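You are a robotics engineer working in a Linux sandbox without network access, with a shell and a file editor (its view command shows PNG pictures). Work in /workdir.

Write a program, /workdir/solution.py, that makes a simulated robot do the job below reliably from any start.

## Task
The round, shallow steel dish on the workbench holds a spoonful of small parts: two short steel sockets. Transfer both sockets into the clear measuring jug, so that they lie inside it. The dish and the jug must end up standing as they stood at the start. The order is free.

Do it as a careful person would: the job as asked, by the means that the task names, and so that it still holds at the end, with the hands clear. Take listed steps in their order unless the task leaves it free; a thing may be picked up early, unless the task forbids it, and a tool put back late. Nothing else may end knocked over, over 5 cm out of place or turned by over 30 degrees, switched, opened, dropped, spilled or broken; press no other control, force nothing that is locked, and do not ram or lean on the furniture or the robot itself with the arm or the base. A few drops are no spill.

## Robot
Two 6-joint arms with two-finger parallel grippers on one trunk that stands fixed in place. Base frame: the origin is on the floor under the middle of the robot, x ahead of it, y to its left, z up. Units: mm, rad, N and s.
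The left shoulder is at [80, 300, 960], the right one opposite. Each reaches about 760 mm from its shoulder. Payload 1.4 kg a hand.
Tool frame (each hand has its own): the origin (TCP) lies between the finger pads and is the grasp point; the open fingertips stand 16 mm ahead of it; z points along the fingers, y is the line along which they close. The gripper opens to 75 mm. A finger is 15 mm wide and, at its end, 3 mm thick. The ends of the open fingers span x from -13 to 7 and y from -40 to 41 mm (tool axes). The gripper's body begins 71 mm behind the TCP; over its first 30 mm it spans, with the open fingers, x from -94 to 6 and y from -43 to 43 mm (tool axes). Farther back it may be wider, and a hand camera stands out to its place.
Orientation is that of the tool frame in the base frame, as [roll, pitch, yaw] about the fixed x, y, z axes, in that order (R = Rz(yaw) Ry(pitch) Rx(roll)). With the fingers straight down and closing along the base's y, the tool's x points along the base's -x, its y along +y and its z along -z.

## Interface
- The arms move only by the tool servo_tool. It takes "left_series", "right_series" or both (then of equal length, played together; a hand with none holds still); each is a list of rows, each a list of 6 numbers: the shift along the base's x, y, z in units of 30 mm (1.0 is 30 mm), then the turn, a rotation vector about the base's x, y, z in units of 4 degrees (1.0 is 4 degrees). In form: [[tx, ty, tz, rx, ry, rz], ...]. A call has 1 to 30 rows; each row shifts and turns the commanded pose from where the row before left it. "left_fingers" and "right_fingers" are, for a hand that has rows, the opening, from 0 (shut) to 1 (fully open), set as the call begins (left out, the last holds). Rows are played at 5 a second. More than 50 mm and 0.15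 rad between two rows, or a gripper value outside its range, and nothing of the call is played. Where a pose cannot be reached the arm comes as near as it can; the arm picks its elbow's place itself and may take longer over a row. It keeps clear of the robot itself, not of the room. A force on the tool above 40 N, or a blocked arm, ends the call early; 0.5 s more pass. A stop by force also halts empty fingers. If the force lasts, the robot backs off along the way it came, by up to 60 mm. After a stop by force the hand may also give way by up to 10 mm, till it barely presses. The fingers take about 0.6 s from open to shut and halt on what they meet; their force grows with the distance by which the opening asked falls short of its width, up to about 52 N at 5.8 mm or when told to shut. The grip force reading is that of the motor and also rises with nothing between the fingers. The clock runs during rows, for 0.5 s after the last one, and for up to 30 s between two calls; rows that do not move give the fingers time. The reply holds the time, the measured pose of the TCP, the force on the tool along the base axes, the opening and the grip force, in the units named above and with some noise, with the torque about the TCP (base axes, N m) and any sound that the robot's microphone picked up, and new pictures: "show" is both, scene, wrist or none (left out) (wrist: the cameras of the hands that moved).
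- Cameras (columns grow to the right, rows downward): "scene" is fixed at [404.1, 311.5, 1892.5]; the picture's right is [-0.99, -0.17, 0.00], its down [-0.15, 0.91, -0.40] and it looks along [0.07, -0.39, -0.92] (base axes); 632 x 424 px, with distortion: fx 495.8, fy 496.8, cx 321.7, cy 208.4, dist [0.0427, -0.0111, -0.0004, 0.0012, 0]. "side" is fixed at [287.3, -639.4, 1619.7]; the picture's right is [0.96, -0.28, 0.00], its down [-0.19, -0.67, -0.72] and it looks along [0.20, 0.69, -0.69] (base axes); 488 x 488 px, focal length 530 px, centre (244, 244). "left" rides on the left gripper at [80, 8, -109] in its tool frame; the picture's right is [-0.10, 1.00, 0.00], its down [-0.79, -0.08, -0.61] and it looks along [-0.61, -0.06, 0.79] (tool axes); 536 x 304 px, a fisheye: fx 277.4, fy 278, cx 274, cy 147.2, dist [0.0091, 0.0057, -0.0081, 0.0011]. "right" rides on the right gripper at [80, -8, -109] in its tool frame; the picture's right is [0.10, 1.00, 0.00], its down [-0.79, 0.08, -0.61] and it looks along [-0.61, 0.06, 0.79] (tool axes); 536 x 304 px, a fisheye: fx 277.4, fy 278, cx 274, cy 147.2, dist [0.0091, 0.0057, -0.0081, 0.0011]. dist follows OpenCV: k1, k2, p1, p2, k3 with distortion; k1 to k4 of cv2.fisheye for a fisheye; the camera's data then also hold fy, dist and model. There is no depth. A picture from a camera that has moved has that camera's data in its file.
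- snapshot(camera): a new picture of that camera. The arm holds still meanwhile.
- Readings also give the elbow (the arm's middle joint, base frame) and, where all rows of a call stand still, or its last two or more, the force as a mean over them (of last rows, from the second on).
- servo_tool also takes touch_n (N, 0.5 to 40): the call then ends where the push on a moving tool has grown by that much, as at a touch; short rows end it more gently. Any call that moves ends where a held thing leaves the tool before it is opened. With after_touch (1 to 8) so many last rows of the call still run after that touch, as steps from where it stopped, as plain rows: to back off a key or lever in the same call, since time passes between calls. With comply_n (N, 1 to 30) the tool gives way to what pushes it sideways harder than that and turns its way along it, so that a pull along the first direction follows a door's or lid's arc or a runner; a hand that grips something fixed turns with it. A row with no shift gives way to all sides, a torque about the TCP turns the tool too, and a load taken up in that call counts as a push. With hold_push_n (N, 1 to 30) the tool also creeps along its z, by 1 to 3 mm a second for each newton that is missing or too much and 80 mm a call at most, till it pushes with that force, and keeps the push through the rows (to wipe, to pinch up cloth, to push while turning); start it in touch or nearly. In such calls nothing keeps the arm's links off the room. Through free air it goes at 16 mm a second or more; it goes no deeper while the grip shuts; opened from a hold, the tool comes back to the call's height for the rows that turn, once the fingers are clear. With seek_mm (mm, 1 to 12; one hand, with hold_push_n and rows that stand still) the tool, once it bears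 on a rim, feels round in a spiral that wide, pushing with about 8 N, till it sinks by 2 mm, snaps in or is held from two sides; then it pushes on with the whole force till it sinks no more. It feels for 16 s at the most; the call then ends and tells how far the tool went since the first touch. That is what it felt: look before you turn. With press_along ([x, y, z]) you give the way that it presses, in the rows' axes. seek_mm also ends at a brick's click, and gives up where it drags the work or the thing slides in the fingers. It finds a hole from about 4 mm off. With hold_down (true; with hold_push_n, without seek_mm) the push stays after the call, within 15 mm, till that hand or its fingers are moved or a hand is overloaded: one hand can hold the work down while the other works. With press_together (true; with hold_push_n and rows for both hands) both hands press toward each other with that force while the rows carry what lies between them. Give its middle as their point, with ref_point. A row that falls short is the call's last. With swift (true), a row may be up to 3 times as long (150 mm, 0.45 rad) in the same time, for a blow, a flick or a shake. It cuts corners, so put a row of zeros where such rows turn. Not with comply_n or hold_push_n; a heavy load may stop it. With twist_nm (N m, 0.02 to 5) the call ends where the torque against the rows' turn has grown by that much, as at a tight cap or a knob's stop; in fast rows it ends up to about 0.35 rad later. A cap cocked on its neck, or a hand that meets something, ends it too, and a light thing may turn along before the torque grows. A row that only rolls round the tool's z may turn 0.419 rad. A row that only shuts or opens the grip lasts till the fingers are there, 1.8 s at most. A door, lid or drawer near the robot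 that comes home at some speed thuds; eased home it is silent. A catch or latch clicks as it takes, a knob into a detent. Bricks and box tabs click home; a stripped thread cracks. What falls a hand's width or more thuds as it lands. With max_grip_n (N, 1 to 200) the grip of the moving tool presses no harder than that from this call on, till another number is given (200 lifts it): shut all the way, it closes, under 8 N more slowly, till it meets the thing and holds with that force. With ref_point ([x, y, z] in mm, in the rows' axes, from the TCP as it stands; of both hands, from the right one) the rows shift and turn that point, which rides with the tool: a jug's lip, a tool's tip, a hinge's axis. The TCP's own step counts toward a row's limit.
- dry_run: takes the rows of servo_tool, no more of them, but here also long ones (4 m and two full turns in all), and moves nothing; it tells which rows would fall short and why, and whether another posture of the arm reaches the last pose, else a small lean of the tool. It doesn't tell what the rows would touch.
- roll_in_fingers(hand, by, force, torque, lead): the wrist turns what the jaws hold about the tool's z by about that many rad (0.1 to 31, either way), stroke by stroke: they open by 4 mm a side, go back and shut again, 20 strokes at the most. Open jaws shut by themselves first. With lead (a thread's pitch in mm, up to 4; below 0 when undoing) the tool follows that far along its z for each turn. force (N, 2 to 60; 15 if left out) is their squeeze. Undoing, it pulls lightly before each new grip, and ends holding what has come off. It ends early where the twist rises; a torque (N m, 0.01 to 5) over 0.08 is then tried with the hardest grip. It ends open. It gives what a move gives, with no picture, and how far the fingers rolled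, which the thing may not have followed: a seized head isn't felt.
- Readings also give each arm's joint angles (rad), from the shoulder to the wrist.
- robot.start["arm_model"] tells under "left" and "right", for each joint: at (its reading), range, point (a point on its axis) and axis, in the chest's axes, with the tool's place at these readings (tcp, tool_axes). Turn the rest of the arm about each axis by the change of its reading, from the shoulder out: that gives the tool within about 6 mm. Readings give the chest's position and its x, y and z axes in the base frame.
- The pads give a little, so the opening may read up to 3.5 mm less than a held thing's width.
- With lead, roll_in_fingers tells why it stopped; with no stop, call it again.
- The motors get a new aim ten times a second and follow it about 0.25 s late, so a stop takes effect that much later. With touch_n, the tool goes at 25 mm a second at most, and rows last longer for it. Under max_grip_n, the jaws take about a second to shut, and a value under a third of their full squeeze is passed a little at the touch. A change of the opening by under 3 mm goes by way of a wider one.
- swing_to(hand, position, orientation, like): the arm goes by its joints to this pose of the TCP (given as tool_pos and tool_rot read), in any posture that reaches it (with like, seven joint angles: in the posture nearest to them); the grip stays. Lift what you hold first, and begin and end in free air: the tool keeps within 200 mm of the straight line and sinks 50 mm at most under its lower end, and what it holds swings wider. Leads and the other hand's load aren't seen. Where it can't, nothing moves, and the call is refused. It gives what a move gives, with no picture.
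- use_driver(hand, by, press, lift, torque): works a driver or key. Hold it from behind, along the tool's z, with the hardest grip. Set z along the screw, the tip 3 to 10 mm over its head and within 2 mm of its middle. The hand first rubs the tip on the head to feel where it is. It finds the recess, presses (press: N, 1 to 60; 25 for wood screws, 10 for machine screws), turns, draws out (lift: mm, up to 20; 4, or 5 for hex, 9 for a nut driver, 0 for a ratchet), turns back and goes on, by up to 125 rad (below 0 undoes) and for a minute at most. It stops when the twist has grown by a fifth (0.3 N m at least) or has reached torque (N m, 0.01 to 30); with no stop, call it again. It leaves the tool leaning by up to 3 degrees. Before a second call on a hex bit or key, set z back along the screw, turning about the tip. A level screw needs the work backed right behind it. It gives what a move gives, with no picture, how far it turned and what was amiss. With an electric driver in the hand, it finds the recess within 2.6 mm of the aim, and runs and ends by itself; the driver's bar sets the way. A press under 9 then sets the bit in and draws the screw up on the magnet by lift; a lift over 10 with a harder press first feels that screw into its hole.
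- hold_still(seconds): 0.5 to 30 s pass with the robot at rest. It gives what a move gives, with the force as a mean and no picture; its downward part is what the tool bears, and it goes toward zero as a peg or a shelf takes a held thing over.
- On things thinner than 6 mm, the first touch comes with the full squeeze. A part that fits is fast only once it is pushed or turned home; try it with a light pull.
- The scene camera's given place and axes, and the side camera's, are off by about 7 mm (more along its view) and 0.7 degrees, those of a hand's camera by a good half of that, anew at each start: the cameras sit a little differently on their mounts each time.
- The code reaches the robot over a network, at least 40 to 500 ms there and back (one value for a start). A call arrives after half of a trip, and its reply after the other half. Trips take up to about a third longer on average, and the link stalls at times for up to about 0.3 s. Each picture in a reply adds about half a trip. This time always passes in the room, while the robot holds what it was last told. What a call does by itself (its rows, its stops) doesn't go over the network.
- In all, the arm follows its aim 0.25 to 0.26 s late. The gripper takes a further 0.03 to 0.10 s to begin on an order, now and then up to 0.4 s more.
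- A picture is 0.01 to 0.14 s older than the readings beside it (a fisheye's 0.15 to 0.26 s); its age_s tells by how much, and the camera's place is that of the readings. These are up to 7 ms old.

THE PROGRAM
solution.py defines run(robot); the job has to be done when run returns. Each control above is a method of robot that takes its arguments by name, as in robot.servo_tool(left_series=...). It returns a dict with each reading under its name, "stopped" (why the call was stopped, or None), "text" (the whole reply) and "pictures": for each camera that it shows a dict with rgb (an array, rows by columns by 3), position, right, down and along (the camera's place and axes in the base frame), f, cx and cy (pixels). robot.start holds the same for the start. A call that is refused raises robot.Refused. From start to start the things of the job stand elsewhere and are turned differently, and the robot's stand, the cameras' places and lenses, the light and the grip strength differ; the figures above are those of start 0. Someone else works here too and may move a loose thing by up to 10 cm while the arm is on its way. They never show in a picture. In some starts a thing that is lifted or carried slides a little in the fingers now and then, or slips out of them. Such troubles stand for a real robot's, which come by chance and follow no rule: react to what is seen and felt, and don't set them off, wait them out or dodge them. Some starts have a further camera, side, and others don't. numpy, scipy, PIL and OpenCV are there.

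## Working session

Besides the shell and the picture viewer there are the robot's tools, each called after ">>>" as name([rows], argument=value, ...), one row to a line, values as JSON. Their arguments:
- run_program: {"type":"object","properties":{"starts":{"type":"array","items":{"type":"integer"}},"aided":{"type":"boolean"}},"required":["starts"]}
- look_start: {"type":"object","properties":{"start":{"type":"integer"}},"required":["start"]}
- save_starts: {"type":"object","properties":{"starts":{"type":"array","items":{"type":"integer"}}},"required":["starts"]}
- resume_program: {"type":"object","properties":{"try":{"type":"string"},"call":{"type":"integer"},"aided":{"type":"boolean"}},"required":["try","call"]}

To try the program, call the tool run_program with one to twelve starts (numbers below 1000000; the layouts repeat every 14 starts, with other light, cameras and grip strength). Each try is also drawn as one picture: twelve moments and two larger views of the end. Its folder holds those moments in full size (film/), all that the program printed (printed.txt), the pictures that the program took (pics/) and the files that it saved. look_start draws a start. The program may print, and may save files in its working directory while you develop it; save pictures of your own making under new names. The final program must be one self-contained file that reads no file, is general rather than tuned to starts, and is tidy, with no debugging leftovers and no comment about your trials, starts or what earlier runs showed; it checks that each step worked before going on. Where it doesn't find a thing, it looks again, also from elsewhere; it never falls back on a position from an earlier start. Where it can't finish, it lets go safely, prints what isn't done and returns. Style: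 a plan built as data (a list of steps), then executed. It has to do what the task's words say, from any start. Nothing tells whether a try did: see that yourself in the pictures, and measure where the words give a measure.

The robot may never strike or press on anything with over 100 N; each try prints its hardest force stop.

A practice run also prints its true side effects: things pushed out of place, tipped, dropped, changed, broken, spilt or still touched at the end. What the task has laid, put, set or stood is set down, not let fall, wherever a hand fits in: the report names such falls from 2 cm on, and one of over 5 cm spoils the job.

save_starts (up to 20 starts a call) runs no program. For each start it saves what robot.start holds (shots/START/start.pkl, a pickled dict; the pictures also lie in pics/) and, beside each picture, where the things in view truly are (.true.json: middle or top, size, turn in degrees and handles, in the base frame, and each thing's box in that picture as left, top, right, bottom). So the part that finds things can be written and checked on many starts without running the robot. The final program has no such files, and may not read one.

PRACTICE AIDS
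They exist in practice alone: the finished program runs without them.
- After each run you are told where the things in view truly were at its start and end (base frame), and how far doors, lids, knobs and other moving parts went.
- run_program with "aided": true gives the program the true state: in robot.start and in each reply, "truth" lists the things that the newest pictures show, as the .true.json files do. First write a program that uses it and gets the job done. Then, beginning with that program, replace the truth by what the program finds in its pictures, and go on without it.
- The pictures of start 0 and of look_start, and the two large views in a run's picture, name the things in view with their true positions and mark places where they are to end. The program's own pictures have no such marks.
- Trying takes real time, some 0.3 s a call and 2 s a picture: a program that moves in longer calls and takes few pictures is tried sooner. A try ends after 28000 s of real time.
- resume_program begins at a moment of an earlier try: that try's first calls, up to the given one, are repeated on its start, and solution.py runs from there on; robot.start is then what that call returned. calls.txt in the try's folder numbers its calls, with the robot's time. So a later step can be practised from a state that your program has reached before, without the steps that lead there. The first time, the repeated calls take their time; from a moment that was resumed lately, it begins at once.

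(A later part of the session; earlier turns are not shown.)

>>> run_program(starts=[100,101,102,103,104,105,106,107,108,109,110,111])

```text
start 100: the program ran to its end; ended at 114 s after 44 calls; force stops 0; side effects: none; picture: runs/025_start100/film.png
truly, at the start (base frame, mm): socket middle [610.0, 39.0, 908.0], turned -180.0 degrees; measuring jug middle [563.0, -251.0, 952.0], turned -5.0 degrees; socket middle [610.0, 89.0, 908.0], turned -180.0 degrees; vernier caliper middle [645.0, 450.0, 882.0], turned -90.0 degrees; steel parts dish middle [620.0, 64.0, 901.0], turned 180.0 degrees; caliper slide middle [655.0, 516.0, 884.0], slid to 20.0 (shut 0.0, open 150.0); left workbench drawer middle [745.0, 505.0, 755.0], slid to 0.0 (shut 0.0, open 565.0); parts scale tare button middle [840.0, 265.0, 899.0], slid to -0.0 (shut 0.0, open 2.0)
truly, at the end (base frame, mm): socket middle [547.0, -231.0, 895.0], turned 45.0 degrees; measuring jug middle [563.0, -251.0, 952.0], turned -5.0 degrees; socket middle [532.0, -258.0, 894.0], turned 82.0 degrees; caliper slide middle [655.0, 516.0, 884.0], slid to 20.0 (shut 0.0, open 150.0); vernier caliper middle [645.0, 450.0, 882.0], turned -90.0 degrees
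truly, parts that move: caliper slide slides from 0 (shut) to 150 (open) mm: 20 at the start, 20 to 20 on the way, 20 at the end; left workbench drawer slides from 0 (shut) to 565 (open) mm: 0 at the start, 0 to 0 on the way, 0 at the end; parts scale tare button slides from 0 (shut) to 2 (open) mm: -0 at the start, -0 to -0 on the way, -0 at the end; middle workbench drawer slides from 0 (shut) to 565 (open) mm: 0 at the start, 0 to 0 on the way, 0 at the end
close_in: a socket is no longer where it was seen
Both sockets lie in the jug.

start 101: the program ran to its end; ended at 115 s after 44 calls; force stops 0; side effects: none; picture: runs/025_start101/film.png
truly, at the start (base frame, mm): socket middle [586.0, 195.0, 908.0], turned -180.0 degrees; measuring jug middle [610.0, 33.0, 952.0], turned -34.0 degrees; socket middle [586.0, 245.0, 908.0], turned -180.0 degrees; steel parts dish middle [596.0, 220.0, 901.0], turned 180.0 degrees; vernier caliper middle [695.0, 550.0, 882.0], turned -90.0 degrees; caliper slide middle [705.0, 616.0, 884.0], slid to 20.0 (shut 0.0, open 150.0)
truly, at the end (base frame, mm): socket middle [607.0, 24.0, 895.0], turned -153.0 degrees; measuring jug middle [610.0, 33.0, 952.0], turned -34.0 degrees; socket middle [584.0, 29.0, 894.0], turned -156.0 degrees; steel parts dish middle [596.0, 220.0, 901.0], turned -180.0 degrees
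truly, parts that move: caliper slide slides from 0 (shut) to 150 (open) mm: 20 at the start, 20 to 20 on the way, 20 at the end; parts scale tare button slides from 0 (shut) to 2 (open) mm: -0 at the start, -0 to -0 on the way, -0 at the end; middle workbench drawer slides from 0 (shut) to 565 (open) mm: 0 at the start, 0 to 0 on the way, 0 at the end
close_in: a socket is no longer where it was seen
Both sockets lie in the jug.

start 102: the program ran to its end; ended at 92 s after 36 calls; force stops 0; side effects: none; picture: runs/025_start102/film.png
truly, at the start (base frame, mm): socket middle [589.0, 95.0, 908.0], turned -180.0 degrees; measuring jug middle [612.0, -165.0, 952.0], turned 178.0 degrees; socket middle [589.0, 145.0, 908.0], turned -180.0 degrees; steel parts dish middle [599.0, 120.0, 901.0], turned 180.0 degrees; vernier caliper middle [695.0, 450.0, 882.0], turned -90.0 degrees; caliper slide middle [705.0, 516.0, 884.0], slid to 20.0 (shut 0.0, open 150.0); sanding block middle [805.0, -150.0, 895.0], turned -100.0 degrees
truly, at the end (base frame, mm): socket middle [623.0, -139.0, 895.0], turned -162.0 degrees; measuring jug middle [612.0, -164.0, 952.0], turned 178.0 degrees; socket middle [599.0, -156.0, 894.0], turned -114.0 degrees; caliper slide middle [705.0, 516.0, 884.0], slid to 20.0 (shut 0.0, open 150.0); vernier caliper middle [695.0, 450.0, 882.0], turned -90.0 degrees
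truly, parts that move: caliper slide slides from 0 (shut) to 150 (open) mm: 20 at the start, 20 to 20 on the way, 20 at the end; parts scale tare button slides from 0 (shut) to 2 (open) mm: -0 at the start, -0 to -0 on the way, -0 at the end; middle workbench drawer slides from 0 (shut) to 565 (open) mm: 0 at the start, 0 to 0 on the way, 0 at the end; left workbench drawer slides from 0 (shut) to 565 (open) mm: 0 at the start, 0 to 0 on the way, 0 at the end
Both sockets lie in the jug.

start 103: the program ran to its end; ended at 102 s after 44 calls; force stops 0; side effects: none; picture: runs/025_start103/film.png
truly, at the start (base frame, mm): socket middle [610.0, 242.0, 908.0], turned -180.0 degrees; measuring jug middle [565.0, 75.0, 952.0], turned -39.0 degrees; socket middle [610.0, 292.0, 908.0], turned -180.0 degrees; steel parts dish middle [620.0, 267.0, 901.0], turned 180.0 degrees; vernier caliper middle [645.0, 550.0, 882.0], turned -90.0 degrees; caliper slide middle [655.0, 616.0, 884.0], slid to 20.0 (shut 0.0, open 150.0)
truly, at the end (base frame, mm): socket middle [554.0, 81.0, 898.0], turned 177.0 degrees; measuring jug middle [565.0, 75.0, 952.0], turned -39.0 degrees; socket middle [579.0, 65.0, 894.0], turned -124.0 degrees; steel parts dish middle [620.0, 267.0, 901.0], turned 180.0 degrees; vernier caliper middle [645.0, 550.0, 882.0], turned -90.0 degrees; caliper slide middle [655.0, 616.0, 884.0], slid to 20.0 (shut 0.0, open 150.0)
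truly, parts that move: caliper slide slides from 0 (shut) to 150 (open) mm: 20 at the start, 20 to 20 on the way, 20 at the end; parts scale tare button slides from 0 (shut) to 2 (open) mm: -0 at the start, -0 to -0 on the way, -0 at the end; middle workbench drawer slides from 0 (shut) to 565 (open) mm: 0 at the start, 0 to 0 on the way, 0 at the end; left workbench drawer slides from 0 (shut) to 565 (open) mm: 0 at the start, 0 to 0 on the way, 0 at the end
close_in: a socket is no longer where it was seen
Both sockets lie in the jug.

start 104: the program ran to its end; ended at 103 s after 42 calls; force stops 0; side effects: none; picture: runs/025_start104/film.png
truly, at the start (base frame, mm): socket middle [618.0, 95.0, 908.0], turned -180.0 degrees; measuring jug middle [667.0, -123.0, 952.0], turned -87.0 degrees; socket middle [618.0, 145.0, 908.0], turned -180.0 degrees; steel parts dish middle [628.0, 120.0, 901.0], turned 180.0 degrees; vernier caliper middle [695.0, 450.0, 882.0], turned -90.0 degrees; caliper slide middle [705.0, 516.0, 884.0], slid to 20.0 (shut 0.0, open 150.0)
truly, at the end (base frame, mm): socket middle [684.0, -92.0, 895.0], turned -180.0 degrees; measuring jug middle [667.0, -122.0, 952.0], turned -87.0 degrees; socket middle [632.0, -99.0, 898.0], turned 51.0 degrees
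truly, parts that move: caliper slide slides from 0 (shut) to 150 (open) mm: 20 at the start, 20 to 20 on the way, 20 at the end; parts scale tare button slides from 0 (shut) to 2 (open) mm: -0 at the start, -0 to -0 on the way, -0 at the end; middle workbench drawer slides from 0 (shut) to 565 (open) mm: 0 at the start, 0 to 0 on the way, 0 at the end; left workbench drawer slides from 0 (shut) to 565 (open) mm: 0 at the start, 0 to 0 on the way, 0 at the end
close_in: a socket is no longer where it was seen
Both sockets lie in the jug.

start 105: the program ran to its end; ended at 103 s after 44 calls; force stops 0; side effects: none; picture: runs/025_start105/film.png
truly, at the start (base frame, mm): socket middle [610.0, 204.0, 908.0], turned -180.0 degrees; measuring jug middle [568.0, -111.0, 952.0], turned 152.0 degrees; socket middle [610.0, 254.0, 908.0], turned -180.0 degrees; steel parts dish middle [620.0, 229.0, 901.0], turned 180.0 degrees; vernier caliper middle [645.0, 500.0, 882.0], turned -90.0 degrees; caliper slide middle [655.0, 566.0, 884.0], slid to 20.0 (shut 0.0, open 150.0); parts scale tare button middle [840.0, 315.0, 899.0], slid to -0.0 (shut 0.0, open 2.0); middle workbench drawer middle [745.0, -50.0, 755.0], slid to 0.0 (shut 0.0, open 565.0)
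truly, at the end (base frame, mm): socket middle [589.0, -139.0, 895.0], turned -172.0 degrees; measuring jug middle [568.0, -111.0, 952.0], turned 152.0 degrees; socket middle [566.0, -95.0, 894.0], turned -160.0 degrees; vernier caliper middle [645.0, 500.0, 882.0], turned -90.0 degrees; caliper slide middle [655.0, 566.0, 884.0], slid to 20.0 (shut 0.0, open 150.0); steel parts dish middle [620.0, 229.0, 901.0], turned -180.0 degrees
truly, parts that move: caliper slide slides from 0 (shut) to 150 (open) mm: 20 at the start, 20 to 20 on the way, 20 at the end; parts scale tare button slides from 0 (shut) to 2 (open) mm: -0 at the start, -0 to -0 on the way, -0 at the end; middle workbench drawer slides from 0 (shut) to 565 (open) mm: 0 at the start, 0 to 0 on the way, 0 at the end; left workbench drawer slides from 0 (shut) to 565 (open) mm: 0 at the start, 0 to 0 on the way, 0 at the end
close_in: a socket is no longer where it was seen
Both sockets lie in the jug.

start 106: the program ran to its end; ended at 91 s after 37 calls; force stops 0; side effects: none; picture: runs/025_start106/film.png
truly, at the start (base frame, mm): socket middle [610.0, 219.0, 908.0], turned -180.0 degrees; measuring jug middle [588.0, -89.0, 952.0], turned 41.0 degrees; socket middle [610.0, 269.0, 908.0], turned -180.0 degrees; steel parts dish middle [620.0, 244.0, 901.0], turned 180.0 degrees; vernier caliper middle [645.0, 500.0, 882.0], turned -90.0 degrees; caliper slide middle [655.0, 566.0, 884.0], slid to 20.0 (shut 0.0, open 150.0); parts scale tare button middle [840.0, 315.0, 899.0], slid to -0.0 (shut 0.0, open 2.0); middle workbench drawer middle [745.0, -50.0, 755.0], slid to 0.0 (shut 0.0, open 565.0)
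truly, at the end (base frame, mm): socket middle [590.0, -101.0, 898.0], turned 147.0 degrees; measuring jug middle [588.0, -89.0, 952.0], turned 41.0 degrees; socket middle [549.0, -84.0, 894.0], turned 65.0 degrees; vernier caliper middle [645.0, 500.0, 882.0], turned -90.0 degrees; caliper slide middle [655.0, 566.0, 884.0], slid to 20.0 (shut 0.0, open 150.0); steel parts dish middle [620.0, 244.0, 901.0], turned 180.0 degrees
truly, parts that move: caliper slide slides from 0 (shut) to 150 (open) mm: 20 at the start, 20 to 20 on the way, 20 at the end; parts scale tare button slides from 0 (shut) to 2 (open) mm: -0 at the start, -0 to -0 on the way, -0 at the end; middle workbench drawer slides from 0 (shut) to 565 (open) mm: 0 at the start, 0 to 0 on the way, 0 at the end; left workbench drawer slides from 0 (shut) to 565 (open) mm: 0 at the start, 0 to 0 on the way, 0 at the end
Both sockets lie in the jug.

start 107: the program ran to its end; ended at 91 s after 36 calls; force stops 0; side effects: none; picture: runs/025_start107/film.png
truly, at the start (base frame, mm): socket middle [610.0, 192.0, 908.0], turned -180.0 degrees; measuring jug middle [612.0, -13.0, 952.0], turned 20.0 degrees; socket middle [610.0, 242.0, 908.0], turned -180.0 degrees; steel parts dish middle [620.0, 217.0, 901.0], turned 180.0 degrees; vernier caliper middle [645.0, 500.0, 882.0], turned -90.0 degrees; caliper slide middle [655.0, 566.0, 884.0], slid to 20.0 (shut 0.0, open 150.0); parts scale tare button middle [840.0, 315.0, 899.0], slid to -0.0 (shut 0.0, open 2.0); middle workbench drawer middle [745.0, -50.0, 755.0], slid to 0.0 (shut 0.0, open 565.0); left workbench drawer middle [745.0, 555.0, 755.0], slid to 0.0 (shut 0.0, open 565.0)
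truly, at the end (base frame, mm): socket middle [603.0, -38.0, 895.0], turned 171.0 degrees; measuring jug middle [610.0, -11.0, 952.0], turned 16.0 degrees; socket middle [582.0, -10.0, 894.0], turned 99.0 degrees; vernier caliper middle [645.0, 500.0, 882.0], turned -90.0 degrees; caliper slide middle [655.0, 566.0, 884.0], slid to 20.0 (shut 0.0, open 150.0); steel parts dish middle [620.0, 217.0, 901.0], turned 180.0 degrees
truly, parts that move: caliper slide slides from 0 (shut) to 150 (open) mm: 20 at the start, 20 to 20 on the way, 20 at the end; parts scale tare button slides from 0 (shut) to 2 (open) mm: -0 at the start, -0 to -0 on the way, -0 at the end; middle workbench drawer slides from 0 (shut) to 565 (open) mm: 0 at the start, 0 to 0 on the way, 0 at the end; left workbench drawer slides from 0 (shut) to 565 (open) mm: 0 at the start, 0 to 0 on the way, 0 at the end
Both sockets lie in the jug.

start 108: the program ran to its end; ended at 114 s after 44 calls; force stops 0; side effects: none; picture: runs/025_start108/film.png
truly, at the start (base frame, mm): socket middle [640.0, 95.0, 908.0], turned -180.0 degrees; measuring jug middle [616.0, -163.0, 952.0], turned 102.0 degrees; socket middle [640.0, 145.0, 908.0], turned -180.0 degrees; steel parts dish middle [650.0, 120.0, 901.0], turned 180.0 degrees; vernier caliper middle [645.0, 450.0, 882.0], turned -90.0 degrees; caliper slide middle [655.0, 516.0, 884.0], slid to 20.0 (shut 0.0, open 150.0); middle workbench drawer middle [745.0, -100.0, 755.0], slid to 0.0 (shut 0.0, open 565.0); left workbench drawer middle [745.0, 505.0, 755.0], slid to 0.0 (shut 0.0, open 565.0); parts scale tare button middle [840.0, 265.0, 899.0], slid to -0.0 (shut 0.0, open 2.0)
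truly, at the end (base frame, mm): socket middle [616.0, -206.0, 895.0], turned 175.0 degrees; measuring jug middle [616.0, -162.0, 952.0], turned 102.0 degrees; socket middle [608.0, -156.0, 894.0], turned 171.0 degrees; caliper slide middle [655.0, 516.0, 884.0], slid to 20.0 (shut 0.0, open 150.0); vernier caliper middle [645.0, 450.0, 882.0], turned -90.0 degrees
truly, parts that move: caliper slide slides from 0 (shut) to 150 (open) mm: 20 at the start, 20 to 20 on the way, 20 at the end; middle workbench drawer slides from 0 (shut) to 565 (open) mm: 0 at the start, 0 to 0 on the way, 0 at the end; left workbench drawer slides from 0 (shut) to 565 (open) mm: 0 at the start, 0 to 0 on the way, 0 at the end; parts scale tare button slides from 0 (shut) to 2 (open) mm: -0 at the start, -0 to -0 on the way, -0 at the end
close_in: a socket is no longer where it was seen
Both sockets lie in the jug.

start 109: the program ran to its end; ended at 90 s after 37 calls; force stops 0; side effects: none; picture: runs/025_start109/film.png
truly, at the start (base frame, mm): socket middle [610.0, 186.0, 908.0], turned -180.0 degrees; measuring jug middle [565.0, -49.0, 952.0], turned 18.0 degrees; socket middle [610.0, 236.0, 908.0], turned -180.0 degrees; steel parts dish middle [620.0, 211.0, 901.0], turned 180.0 degrees; vernier caliper middle [645.0, 500.0, 882.0], turned -90.0 degrees; caliper slide middle [655.0, 566.0, 884.0], slid to 20.0 (shut 0.0, open 150.0); parts scale tare button middle [840.0, 315.0, 899.0], slid to -0.0 (shut 0.0, open 2.0); middle workbench drawer middle [745.0, -50.0, 755.0], slid to 0.0 (shut 0.0, open 565.0)
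truly, at the end (base frame, mm): socket middle [576.0, -70.0, 895.0], turned -115.0 degrees; measuring jug middle [565.0, -49.0, 952.0], turned 18.0 degrees; socket middle [528.0, -33.0, 898.0], turned 144.0 degrees; vernier caliper middle [645.0, 500.0, 882.0], turned -90.0 degrees; caliper slide middle [655.0, 566.0, 884.0], slid to 20.0 (shut 0.0, open 150.0); steel parts dish middle [620.0, 211.0, 901.0], turned 180.0 degrees
truly, parts that move: caliper slide slides from 0 (shut) to 150 (open) mm: 20 at the start, 20 to 20 on the way, 20 at the end; parts scale tare button slides from 0 (shut) to 2 (open) mm: -0 at the start, -0 to -0 on the way, -0 at the end; middle workbench drawer slides from 0 (shut) to 565 (open) mm: 0 at the start, 0 to 0 on the way, 0 at the end; left workbench drawer slides from 0 (shut) to 565 (open) mm: 0 at the start, 0 to 0 on the way, 0 at the end
Both sockets lie in the jug.

start 110: the program ran to its end; ended at 88 s after 37 calls; force stops 0; side effects: none; picture: runs/025_start110/film.png
truly, at the start (base frame, mm): socket middle [610.0, 190.0, 908.0], turned -180.0 degrees; measuring jug middle [575.0, -148.0, 952.0], turned -96.0 degrees; socket middle [610.0, 240.0, 908.0], turned -180.0 degrees; steel parts dish middle [620.0, 215.0, 901.0], turned 180.0 degrees; vernier caliper middle [645.0, 600.0, 882.0], turned -90.0 degrees; batch card middle [826.0, 220.0, 881.0], turned -85.0 degrees; caliper slide middle [655.0, 666.0, 884.0], slid to 20.0 (shut 0.0, open 150.0); middle workbench drawer middle [745.0, 50.0, 755.0], slid to 0.0 (shut 0.0, open 565.0)
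truly, at the end (base frame, mm): socket middle [583.0, -149.0, 895.0], turned -145.0 degrees; measuring jug middle [574.0, -147.0, 952.0], turned -97.0 degrees; socket middle [566.0, -103.0, 894.0], turned -159.0 degrees; steel parts dish middle [620.0, 215.0, 901.0], turned 180.0 degrees; vernier caliper middle [645.0, 600.0, 882.0], turned -90.0 degrees
truly, parts that move: caliper slide slides from 0 (shut) to 150 (open) mm: 20 at the start, 20 to 20 on the way, 20 at the end; middle workbench drawer slides from 0 (shut) to 565 (open) mm: 0 at the start, 0 to 0 on the way, 0 at the end; parts scale tare button slides from 0 (shut) to 2 (open) mm: -0 at the start, -0 to -0 on the way, -0 at the end
Both sockets lie in the jug.

start 111: the program ran to its end; ended at 90 s after 36 calls; force stops 0; side effects: none; picture: runs/025_start111/film.png
truly, at the start (base frame, mm): socket middle [671.0, 145.0, 908.0], turned -180.0 degrees; measuring jug middle [683.0, -118.0, 952.0], turned -95.0 degrees; socket middle [671.0, 195.0, 908.0], turned -180.0 degrees; steel parts dish middle [681.0, 170.0, 901.0], turned 180.0 degrees; vernier caliper middle [645.0, 500.0, 882.0], turned -90.0 degrees; caliper slide middle [655.0, 566.0, 884.0], slid to 20.0 (shut 0.0, open 150.0); parts scale tare button middle [840.0, 315.0, 899.0], slid to -0.0 (shut 0.0, open 2.0); middle workbench drawer middle [745.0, -50.0, 755.0], slid to 0.0 (shut 0.0, open 565.0)
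truly, at the end (base frame, mm): socket middle [676.0, -71.0, 896.0], turned -80.0 degrees; measuring jug middle [683.0, -118.0, 952.0], turned -95.0 degrees; socket middle [650.0, -96.0, 898.0], turned -3.0 degrees; vernier caliper middle [645.0, 500.0, 882.0], turned -90.0 degrees; caliper slide middle [655.0, 566.0, 884.0], slid to 20.0 (shut 0.0, open 150.0)
truly, parts that move: caliper slide slides from 0 (shut) to 150 (open) mm: 20 at the start, 20 to 20 on the way, 20 at the end; parts scale tare button slides from 0 (shut) to 2 (open) mm: -0 at the start, -0 to -0 on the way, -0 at the end; middle workbench drawer slides from 0 (shut) to 565 (open) mm: 0 at the start, 0 to 0 on the way, 0 at the end; left workbench drawer slides from 0 (shut) to 565 (open) mm: 0 at the start, 0 to 0 on the way, 0 at the end
Both sockets lie in the jug.
```

View /workdir/runs/025_start104/film.png

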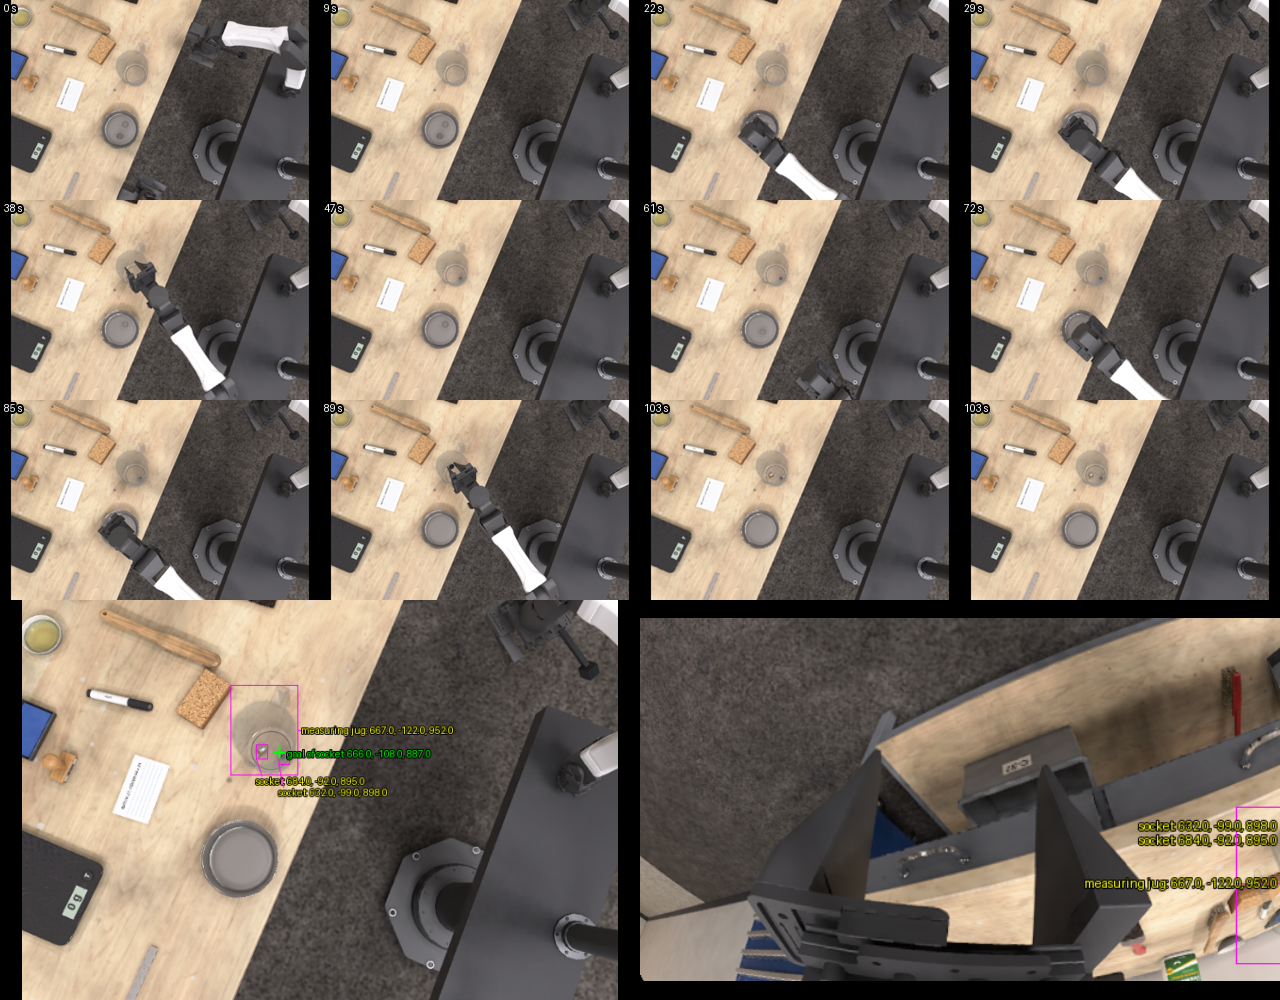

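View /workdir/runs/025_start111/film.png

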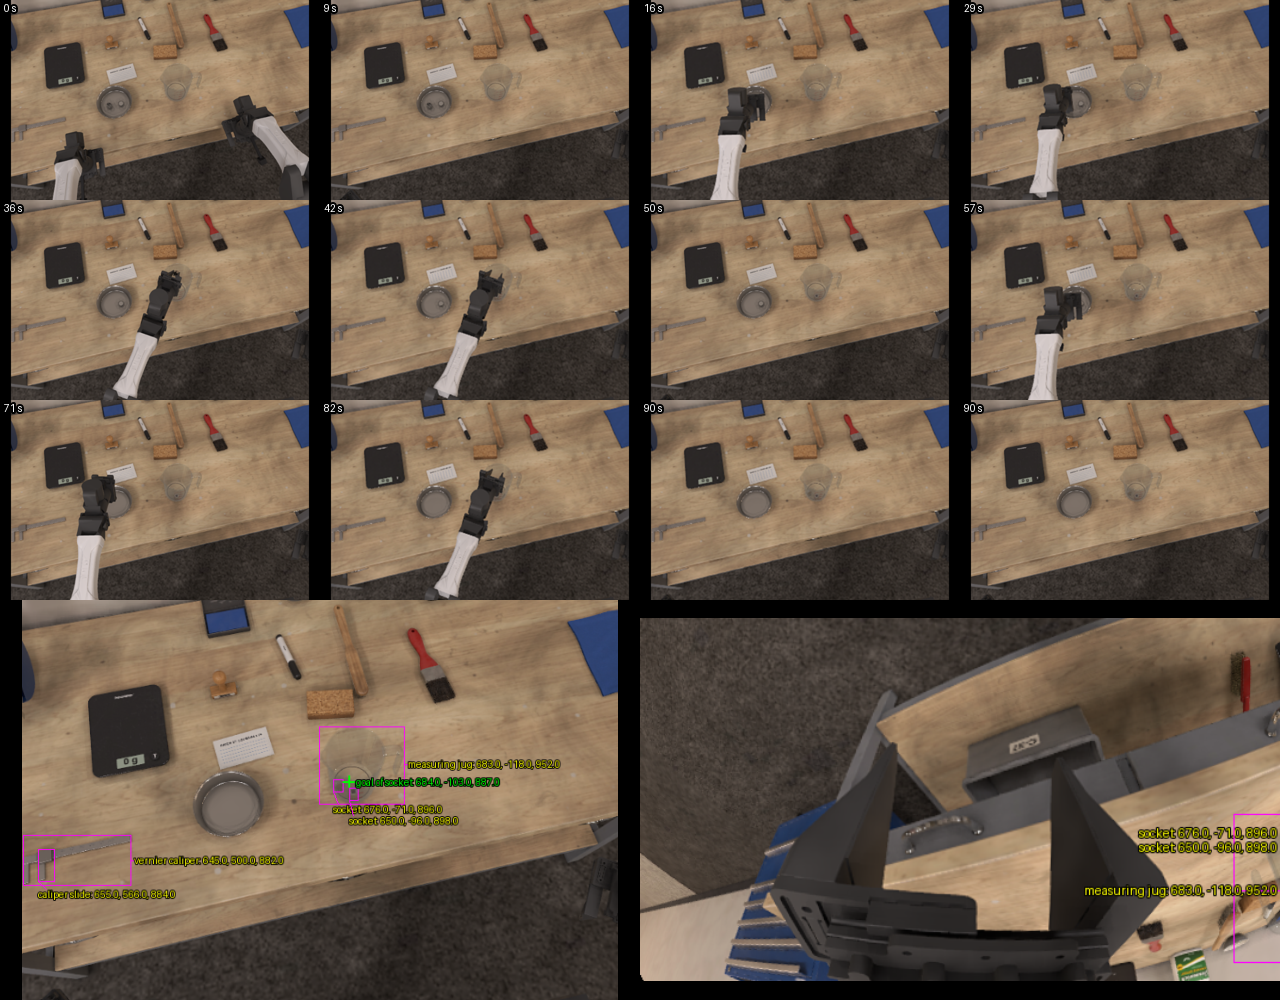

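```bash
cd /workdir; cp solution.py dev/final_v1.py; ls runs/025_start104 runs/025_start104/film; cat runs/025_start104/calls.txt | cut -c1-160 | head -50
```

```text
runs/025_start104:
calls.txt
film
film.png
pics
printed.txt
solution.py

runs/025_start104/film:
00_0s.png
01_9s.png
02_22s.png
03_29s.png
04_38s.png
05_47s.png
06_61s.png
07_72s.png
08_85s.png
09_89s.png
10_103s.png
11_103s.png
1 1.6 s servo_tool
2 4.2 s servo_tool
3 5.8 s servo_tool
4 8.4 s servo_tool
5 8.5 s snapshot
6 12.8 s servo_tool
7 15.6 s servo_tool
8 17.7 s servo_tool
9 19.4 s servo_tool
10 22.3 s servo_tool
11 24.1 s servo_tool
12 26.3 s servo_tool
13 28.9 s servo_tool
14 32.9 s servo_tool
15 35.0 s servo_tool
16 36.8 s servo_tool
17 38.4 s servo_tool
18 42.6 s servo_tool
19 46.8 s servo_tool
20 46.9 s snapshot
21 51.3 s servo_tool
22 54.1 s servo_tool
23 56.3 s servo_tool
24 58.1 s servo_tool
25 61.1 s servo_tool
26 64.7 s servo_tool
27 64.8 s snapshot
28 68.8 s servo_tool
29 71.7 s servo_tool
30 73.4 s servo_tool
31 75.2 s servo_tool
32 77.9 s servo_tool
33 79.9 s servo_tool
34 82.2 s servo_tool
35 84.8 s servo_tool
36 88.9 s servo_tool
37 91.0 s servo_tool
38 92.8 s servo_tool
39 94.4 s servo_tool
40 98.6 s servo_tool
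41 102.9 s servo_tool
42 103.0 s snapshot
```

>>> run_program(starts=[1112,1113,2114,2115,3116,3117,4118,4119,5120,5121,6122,6123])

```text
start 1112: the program ran to its end; ended at 134 s after 45 calls; force stops 0; side effects: none; picture: runs/026_start1112/film.png
truly, at the start (base frame, mm): socket middle [618.0, 95.0, 908.0], turned -180.0 degrees; measuring jug middle [667.0, -123.0, 952.0], turned -87.0 degrees; socket middle [618.0, 145.0, 908.0], turned -180.0 degrees; steel parts dish middle [628.0, 120.0, 901.0], turned 180.0 degrees; vernier caliper middle [695.0, 450.0, 882.0], turned -90.0 degrees; caliper slide middle [705.0, 516.0, 884.0], slid to 20.0 (shut 0.0, open 150.0)
truly, at the end (base frame, mm): socket middle [641.0, -122.0, 895.0], turned 69.0 degrees; measuring jug middle [667.0, -123.0, 952.0], turned -87.0 degrees; socket middle [643.0, -97.0, 894.0], turned 61.0 degrees
truly, parts that move: caliper slide slides from 0 (shut) to 150 (open) mm: 20 at the start, 20 to 20 on the way, 20 at the end; parts scale tare button slides from 0 (shut) to 2 (open) mm: -0 at the start, -0 to -0 on the way, -0 at the end; middle workbench drawer slides from 0 (shut) to 565 (open) mm: 0 at the start, 0 to 0 on the way, 0 at the end; left workbench drawer slides from 0 (shut) to 565 (open) mm: 0 at the start, 0 to 0 on the way, 0 at the end
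close_in: a socket is no longer where it was seen
Both sockets lie in the jug.

start 1113: the program ran to its end; ended at 107 s after 43 calls; force stops 0; side effects: none; picture: runs/026_start1113/film.png
truly, at the start (base frame, mm): socket middle [610.0, 204.0, 908.0], turned -180.0 degrees; measuring jug middle [568.0, -111.0, 952.0], turned 152.0 degrees; socket middle [610.0, 254.0, 908.0], turned -180.0 degrees; steel parts dish middle [620.0, 229.0, 901.0], turned 180.0 degrees; vernier caliper middle [645.0, 500.0, 882.0], turned -90.0 degrees; caliper slide middle [655.0, 566.0, 884.0], slid to 20.0 (shut 0.0, open 150.0); parts scale tare button middle [840.0, 315.0, 899.0], slid to -0.0 (shut 0.0, open 2.0); middle workbench drawer middle [745.0, -50.0, 755.0], slid to 0.0 (shut 0.0, open 565.0)
truly, at the end (base frame, mm): socket middle [562.0, -100.0, 895.0], turned 69.0 degrees; measuring jug middle [568.0, -111.0, 952.0], turned 152.0 degrees; socket middle [611.0, -111.0, 894.0], turned 94.0 degrees; vernier caliper middle [645.0, 500.0, 882.0], turned -90.0 degrees; steel parts dish middle [620.0, 229.0, 901.0], turned -180.0 degrees
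truly, parts that move: caliper slide slides from 0 (shut) to 150 (open) mm: 20 at the start, 20 to 20 on the way, 20 at the end; parts scale tare button slides from 0 (shut) to 2 (open) mm: -0 at the start, -0 to -0 on the way, -0 at the end; middle workbench drawer slides from 0 (shut) to 565 (open) mm: 0 at the start, 0 to 0 on the way, 0 at the end; left workbench drawer slides from 0 (shut) to 565 (open) mm: 0 at the start, 0 to 0 on the way, 0 at the end
close_in: a socket is no longer where it was seen
Both sockets lie in the jug.

start 2114: the program ran to its end; ended at 92 s after 37 calls; force stops 0; side effects: none; picture: runs/026_start2114/film.png
truly, at the start (base frame, mm): socket middle [550.0, 195.0, 908.0], turned -180.0 degrees; measuring jug middle [582.0, -155.0, 952.0], turned -44.0 degrees; socket middle [550.0, 245.0, 908.0], turned -180.0 degrees; steel parts dish middle [560.0, 220.0, 901.0], turned 180.0 degrees; vernier caliper middle [645.0, 550.0, 882.0], turned -90.0 degrees; caliper slide middle [655.0, 616.0, 884.0], slid to 20.0 (shut 0.0, open 150.0); oiling brush middle [826.0, -310.0, 888.0], turned -175.0 degrees; sanding block middle [766.0, -50.0, 895.0], turned -100.0 degrees; parts scale tare button middle [840.0, 365.0, 899.0], slid to -0.0 (shut 0.0, open 2.0); batch card middle [826.0, 170.0, 881.0], turned -85.0 degrees
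truly, at the end (base frame, mm): socket middle [600.0, -136.0, 895.0], turned 97.0 degrees; measuring jug middle [582.0, -155.0, 952.0], turned -44.0 degrees; socket middle [550.0, -138.0, 894.0], turned 61.0 degrees; steel parts dish middle [560.0, 220.0, 901.0], turned 180.0 degrees; vernier caliper middle [645.0, 550.0, 882.0], turned -90.0 degrees
truly, parts that move: caliper slide slides from 0 (shut) to 150 (open) mm: 20 at the start, 20 to 20 on the way, 20 at the end; parts scale tare button slides from 0 (shut) to 2 (open) mm: -0 at the start, -0 to -0 on the way, -0 at the end; middle workbench drawer slides from 0 (shut) to 565 (open) mm: 0 at the start, 0 to 0 on the way, 0 at the end; left workbench drawer slides from 0 (shut) to 565 (open) mm: 0 at the start, 0 to 0 on the way, 0 at the end
Both sockets lie in the jug.

start 2115: the program ran to its end; ended at 104 s after 43 calls; force stops 0; side effects: none; picture: runs/026_start2115/film.png
truly, at the start (base frame, mm): socket middle [610.0, 189.0, 908.0], turned -180.0 degrees; measuring jug middle [639.0, -83.0, 952.0], turned 78.0 degrees; socket middle [610.0, 239.0, 908.0], turned -180.0 degrees; steel parts dish middle [620.0, 214.0, 901.0], turned 180.0 degrees; vernier caliper middle [645.0, 500.0, 882.0], turned -90.0 degrees; caliper slide middle [655.0, 566.0, 884.0], slid to 20.0 (shut 0.0, open 150.0); parts scale tare button middle [840.0, 315.0, 899.0], slid to -0.0 (shut 0.0, open 2.0); middle workbench drawer middle [745.0, -50.0, 755.0], slid to 0.0 (shut 0.0, open 565.0)
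truly, at the end (base frame, mm): socket middle [613.0, -119.0, 895.0], turned 124.0 degrees; measuring jug middle [638.0, -82.0, 952.0], turned 78.0 degrees; socket middle [653.0, -81.0, 894.0], turned -50.0 degrees; vernier caliper middle [645.0, 500.0, 882.0], turned -90.0 degrees; caliper slide middle [655.0, 566.0, 884.0], slid to 20.0 (shut 0.0, open 150.0); steel parts dish middle [620.0, 214.0, 901.0], turned -180.0 degrees
truly, parts that move: caliper slide slides from 0 (shut) to 150 (open) mm: 20 at the start, 20 to 20 on the way, 20 at the end; parts scale tare button slides from 0 (shut) to 2 (open) mm: -0 at the start, -0 to -0 on the way, -0 at the end; middle workbench drawer slides from 0 (shut) to 565 (open) mm: 0 at the start, 0 to 0 on the way, 0 at the end; left workbench drawer slides from 0 (shut) to 565 (open) mm: 0 at the start, 0 to 0 on the way, 0 at the end
close_in: a socket is no longer where it was seen
Both sockets lie in the jug.

start 3116: the program ran to its end; ended at 92 s after 36 calls; force stops 0; side effects: none; picture: runs/026_start3116/film.png
truly, at the start (base frame, mm): socket middle [610.0, 219.0, 908.0], turned -180.0 degrees; measuring jug middle [588.0, -89.0, 952.0], turned 41.0 degrees; socket middle [610.0, 269.0, 908.0], turned -180.0 degrees; steel parts dish middle [620.0, 244.0, 901.0], turned 180.0 degrees; vernier caliper middle [645.0, 500.0, 882.0], turned -90.0 degrees; caliper slide middle [655.0, 566.0, 884.0], slid to 20.0 (shut 0.0, open 150.0); parts scale tare button middle [840.0, 315.0, 899.0], slid to -0.0 (shut 0.0, open 2.0); middle workbench drawer middle [745.0, -50.0, 755.0], slid to 0.0 (shut 0.0, open 565.0)
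truly, at the end (base frame, mm): socket middle [561.0, -69.0, 895.0], turned -54.0 degrees; measuring jug middle [588.0, -89.0, 952.0], turned 41.0 degrees; socket middle [549.0, -108.0, 894.0], turned 72.0 degrees; vernier caliper middle [645.0, 500.0, 882.0], turned -90.0 degrees; caliper slide middle [655.0, 566.0, 884.0], slid to 20.0 (shut 0.0, open 150.0); steel parts dish middle [620.0, 244.0, 901.0], turned -180.0 degrees
truly, parts that move: caliper slide slides from 0 (shut) to 150 (open) mm: 20 at the start, 20 to 20 on the way, 20 at the end; parts scale tare button slides from 0 (shut) to 2 (open) mm: -0 at the start, -0 to -0 on the way, -0 at the end; middle workbench drawer slides from 0 (shut) to 565 (open) mm: 0 at the start, 0 to 0 on the way, 0 at the end; left workbench drawer slides from 0 (shut) to 565 (open) mm: 0 at the start, 0 to 0 on the way, 0 at the end
Both sockets lie in the jug.

start 3117: the program ran to its end; ended at 104 s after 44 calls; force stops 0; side effects: none; picture: runs/026_start3117/film.png
truly, at the start (base frame, mm): socket middle [610.0, 192.0, 908.0], turned -180.0 degrees; measuring jug middle [612.0, -13.0, 952.0], turned 20.0 degrees; socket middle [610.0, 242.0, 908.0], turned -180.0 degrees; steel parts dish middle [620.0, 217.0, 901.0], turned 180.0 degrees; vernier caliper middle [645.0, 500.0, 882.0], turned -90.0 degrees; caliper slide middle [655.0, 566.0, 884.0], slid to 20.0 (shut 0.0, open 150.0); parts scale tare button middle [840.0, 315.0, 899.0], slid to -0.0 (shut 0.0, open 2.0); middle workbench drawer middle [745.0, -50.0, 755.0], slid to 0.0 (shut 0.0, open 565.0)
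truly, at the end (base frame, mm): socket middle [573.0, -38.0, 895.0], turned 131.0 degrees; measuring jug middle [612.0, -13.0, 952.0], turned 20.0 degrees; socket middle [606.0, -29.0, 894.0], turned 142.0 degrees; vernier caliper middle [645.0, 500.0, 882.0], turned -90.0 degrees; caliper slide middle [655.0, 566.0, 884.0], slid to 20.0 (shut 0.0, open 150.0); steel parts dish middle [620.0, 217.0, 901.0], turned -180.0 degrees
truly, parts that move: caliper slide slides from 0 (shut) to 150 (open) mm: 20 at the start, 20 to 20 on the way, 20 at the end; parts scale tare button slides from 0 (shut) to 2 (open) mm: -0 at the start, -0 to -0 on the way, -0 at the end; middle workbench drawer slides from 0 (shut) to 565 (open) mm: 0 at the start, 0 to 0 on the way, 0 at the end; left workbench drawer slides from 0 (shut) to 565 (open) mm: 0 at the start, 0 to 0 on the way, 0 at the end
close_in: a socket is no longer where it was seen
Both sockets lie in the jug.

start 4118: the program ran to its end; ended at 115 s after 44 calls; force stops 0; side effects: none; picture: runs/026_start4118/film.png
truly, at the start (base frame, mm): socket middle [610.0, 39.0, 908.0], turned -180.0 degrees; measuring jug middle [563.0, -251.0, 952.0], turned -5.0 degrees; socket middle [610.0, 89.0, 908.0], turned -180.0 degrees; vernier caliper middle [645.0, 450.0, 882.0], turned -90.0 degrees; steel parts dish middle [620.0, 64.0, 901.0], turned 180.0 degrees; caliper slide middle [655.0, 516.0, 884.0], slid to 20.0 (shut 0.0, open 150.0); left workbench drawer middle [745.0, 505.0, 755.0], slid to 0.0 (shut 0.0, open 565.0); parts scale tare button middle [840.0, 265.0, 899.0], slid to -0.0 (shut 0.0, open 2.0)
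truly, at the end (base frame, mm): socket middle [580.0, -244.0, 895.0], turned -30.0 degrees; measuring jug middle [562.0, -250.0, 952.0], turned -5.0 degrees; socket middle [559.0, -221.0, 894.0], turned -128.0 degrees; caliper slide middle [655.0, 516.0, 884.0], slid to 20.0 (shut 0.0, open 150.0); vernier caliper middle [645.0, 450.0, 882.0], turned -90.0 degrees
truly, parts that move: caliper slide slides from 0 (shut) to 150 (open) mm: 20 at the start, 20 to 20 on the way, 20 at the end; left workbench drawer slides from 0 (shut) to 565 (open) mm: 0 at the start, 0 to 0 on the way, 0 at the end; parts scale tare button slides from 0 (shut) to 2 (open) mm: -0 at the start, -0 to -0 on the way, -0 at the end; middle workbench drawer slides from 0 (shut) to 565 (open) mm: 0 at the start, 0 to 0 on the way, 0 at the end
close_in: a socket is no longer where it was seen
Both sockets lie in the jug.

start 4119: the program ran to its end; ended at 108 s after 44 calls; force stops 0; side effects: none; picture: runs/026_start4119/film.png
truly, at the start (base frame, mm): socket middle [586.0, 195.0, 908.0], turned -180.0 degrees; measuring jug middle [610.0, 33.0, 952.0], turned -34.0 degrees; socket middle [586.0, 245.0, 908.0], turned -180.0 degrees; steel parts dish middle [596.0, 220.0, 901.0], turned 180.0 degrees; vernier caliper middle [695.0, 550.0, 882.0], turned -90.0 degrees; caliper slide middle [705.0, 616.0, 884.0], slid to 20.0 (shut 0.0, open 150.0)
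truly, at the end (base frame, mm): socket middle [593.0, 42.0, 898.0], turned -179.0 degrees; measuring jug middle [610.0, 33.0, 952.0], turned -34.0 degrees; socket middle [617.0, 30.0, 894.0], turned -134.0 degrees; steel parts dish middle [596.0, 220.0, 901.0], turned 180.0 degrees
truly, parts that move: caliper slide slides from 0 (shut) to 150 (open) mm: 20 at the start, 20 to 20 on the way, 20 at the end; parts scale tare button slides from 0 (shut) to 2 (open) mm: -0 at the start, -0 to -0 on the way, -0 at the end; middle workbench drawer slides from 0 (shut) to 565 (open) mm: 0 at the start, 0 to 0 on the way, 0 at the end; left workbench drawer slides from 0 (shut) to 565 (open) mm: 0 at the start, 0 to 0 on the way, 0 at the end
close_in: a socket is no longer where it was seen
Both sockets lie in the jug.

start 5120: the program ran to its end; ended at 90 s after 37 calls; force stops 0; side effects: none; picture: runs/026_start5120/film.png
truly, at the start (base frame, mm): socket middle [640.0, 95.0, 908.0], turned -180.0 degrees; measuring jug middle [616.0, -163.0, 952.0], turned 102.0 degrees; socket middle [640.0, 145.0, 908.0], turned -180.0 degrees; vernier caliper middle [645.0, 450.0, 882.0], turned -90.0 degrees; steel parts dish middle [650.0, 120.0, 901.0], turned 180.0 degrees; caliper slide middle [655.0, 516.0, 884.0], slid to 20.0 (shut 0.0, open 150.0); middle workbench drawer middle [745.0, -100.0, 755.0], slid to 0.0 (shut 0.0, open 565.0); left workbench drawer middle [745.0, 505.0, 755.0], slid to 0.0 (shut 0.0, open 565.0); parts scale tare button middle [840.0, 265.0, 899.0], slid to -0.0 (shut 0.0, open 2.0)
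truly, at the end (base frame, mm): socket middle [634.0, -170.0, 895.0], turned 154.0 degrees; measuring jug middle [616.0, -162.0, 952.0], turned 102.0 degrees; socket middle [585.0, -177.0, 894.0], turned -9.0 degrees; caliper slide middle [655.0, 516.0, 884.0], slid to 20.0 (shut 0.0, open 150.0); vernier caliper middle [645.0, 450.0, 882.0], turned -90.0 degrees
truly, parts that move: caliper slide slides from 0 (shut) to 150 (open) mm: 20 at the start, 20 to 20 on the way, 20 at the end; middle workbench drawer slides from 0 (shut) to 565 (open) mm: 0 at the start, 0 to 0 on the way, 0 at the end; left workbench drawer slides from 0 (shut) to 565 (open) mm: 0 at the start, 0 to 0 on the way, 0 at the end; parts scale tare button slides from 0 (shut) to 2 (open) mm: -0 at the start, -0 to -0 on the way, -0 at the end
Both sockets lie in the jug.

start 5121: the program ran to its end; ended at 108 s after 43 calls; force stops 0; side effects: none; picture: runs/026_start5121/film.png
truly, at the start (base frame, mm): socket middle [610.0, 186.0, 908.0], turned -180.0 degrees; measuring jug middle [565.0, -49.0, 952.0], turned 18.0 degrees; socket middle [610.0, 236.0, 908.0], turned -180.0 degrees; steel parts dish middle [620.0, 211.0, 901.0], turned 180.0 degrees; vernier caliper middle [645.0, 500.0, 882.0], turned -90.0 degrees; caliper slide middle [655.0, 566.0, 884.0], slid to 20.0 (shut 0.0, open 150.0); parts scale tare button middle [840.0, 315.0, 899.0], slid to -0.0 (shut 0.0, open 2.0); middle workbench drawer middle [745.0, -50.0, 755.0], slid to 0.0 (shut 0.0, open 565.0)
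truly, at the end (base frame, mm): socket middle [547.0, -50.0, 898.0], turned 133.0 degrees; measuring jug middle [565.0, -50.0, 952.0], turned 18.0 degrees; socket middle [537.0, -79.0, 894.0], turned 105.0 degrees; vernier caliper middle [645.0, 500.0, 882.0], turned -90.0 degrees; caliper slide middle [655.0, 566.0, 884.0], slid to 20.0 (shut 0.0, open 150.0); steel parts dish middle [620.0, 211.0, 901.0], turned -180.0 degrees
truly, parts that move: caliper slide slides from 0 (shut) to 150 (open) mm: 20 at the start, 20 to 20 on the way, 20 at the end; parts scale tare button slides from 0 (shut) to 2 (open) mm: -0 at the start, -0 to -0 on the way, -0 at the end; middle workbench drawer slides from 0 (shut) to 565 (open) mm: 0 at the start, 0 to 0 on the way, 0 at the end; left workbench drawer slides from 0 (shut) to 565 (open) mm: 0 at the start, 0 to 0 on the way, 0 at the end
close_in: a socket is no longer where it was seen
Both sockets lie in the jug.

start 6122: the program ran to its end; ended at 89 s after 36 calls; force stops 0; side effects: none; picture: runs/026_start6122/film.png
truly, at the start (base frame, mm): socket middle [589.0, 95.0, 908.0], turned -180.0 degrees; measuring jug middle [612.0, -165.0, 952.0], turned 178.0 degrees; socket middle [589.0, 145.0, 908.0], turned -180.0 degrees; steel parts dish middle [599.0, 120.0, 901.0], turned 180.0 degrees; vernier caliper middle [695.0, 450.0, 882.0], turned -90.0 degrees; caliper slide middle [705.0, 516.0, 884.0], slid to 20.0 (shut 0.0, open 150.0); sanding block middle [805.0, -150.0, 895.0], turned -100.0 degrees
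truly, at the end (base frame, mm): socket middle [647.0, -156.0, 895.0], turned -180.0 degrees; measuring jug middle [612.0, -164.0, 952.0], turned 179.0 degrees; socket middle [605.0, -165.0, 898.0], turned -158.0 degrees; caliper slide middle [705.0, 516.0, 884.0], slid to 20.0 (shut 0.0, open 150.0); vernier caliper middle [695.0, 450.0, 882.0], turned -90.0 degrees
truly, parts that move: caliper slide slides from 0 (shut) to 150 (open) mm: 20 at the start, 20 to 20 on the way, 20 at the end; parts scale tare button slides from 0 (shut) to 2 (open) mm: -0 at the start, -0 to -0 on the way, -0 at the end; middle workbench drawer slides from 0 (shut) to 565 (open) mm: 0 at the start, 0 to 0 on the way, 0 at the end; left workbench drawer slides from 0 (shut) to 565 (open) mm: 0 at the start, 0 to 0 on the way, 0 at the end
Both sockets lie in the jug.

start 6123: the program ran to its end; ended at 88 s after 37 calls; force stops 0; side effects: none; picture: runs/026_start6123/film.png
truly, at the start (base frame, mm): socket middle [610.0, 242.0, 908.0], turned -180.0 degrees; measuring jug middle [565.0, 75.0, 952.0], turned -39.0 degrees; socket middle [610.0, 292.0, 908.0], turned -180.0 degrees; steel parts dish middle [620.0, 267.0, 901.0], turned 180.0 degrees; vernier caliper middle [645.0, 550.0, 882.0], turned -90.0 degrees; caliper slide middle [655.0, 616.0, 884.0], slid to 20.0 (shut 0.0, open 150.0)
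truly, at the end (base frame, mm): socket middle [556.0, 111.0, 895.0], turned -130.0 degrees; measuring jug middle [565.0, 75.0, 952.0], turned -39.0 degrees; socket middle [560.0, 60.0, 894.0], turned -136.0 degrees; steel parts dish middle [620.0, 267.0, 901.0], turned -180.0 degrees; vernier caliper middle [645.0, 550.0, 882.0], turned -90.0 degrees; caliper slide middle [655.0, 616.0, 884.0], slid to 20.0 (shut 0.0, open 150.0)
truly, parts that move: caliper slide slides from 0 (shut) to 150 (open) mm: 20 at the start, 20 to 20 on the way, 20 at the end; parts scale tare button slides from 0 (shut) to 2 (open) mm: -0 at the start, -0 to -0 on the way, -0 at the end; middle workbench drawer slides from 0 (shut) to 565 (open) mm: 0 at the start, 0 to 0 on the way, 0 at the end; left workbench drawer slides from 0 (shut) to 565 (open) mm: 0 at the start, 0 to 0 on the way, 0 at the end
Both sockets lie in the jug.
```

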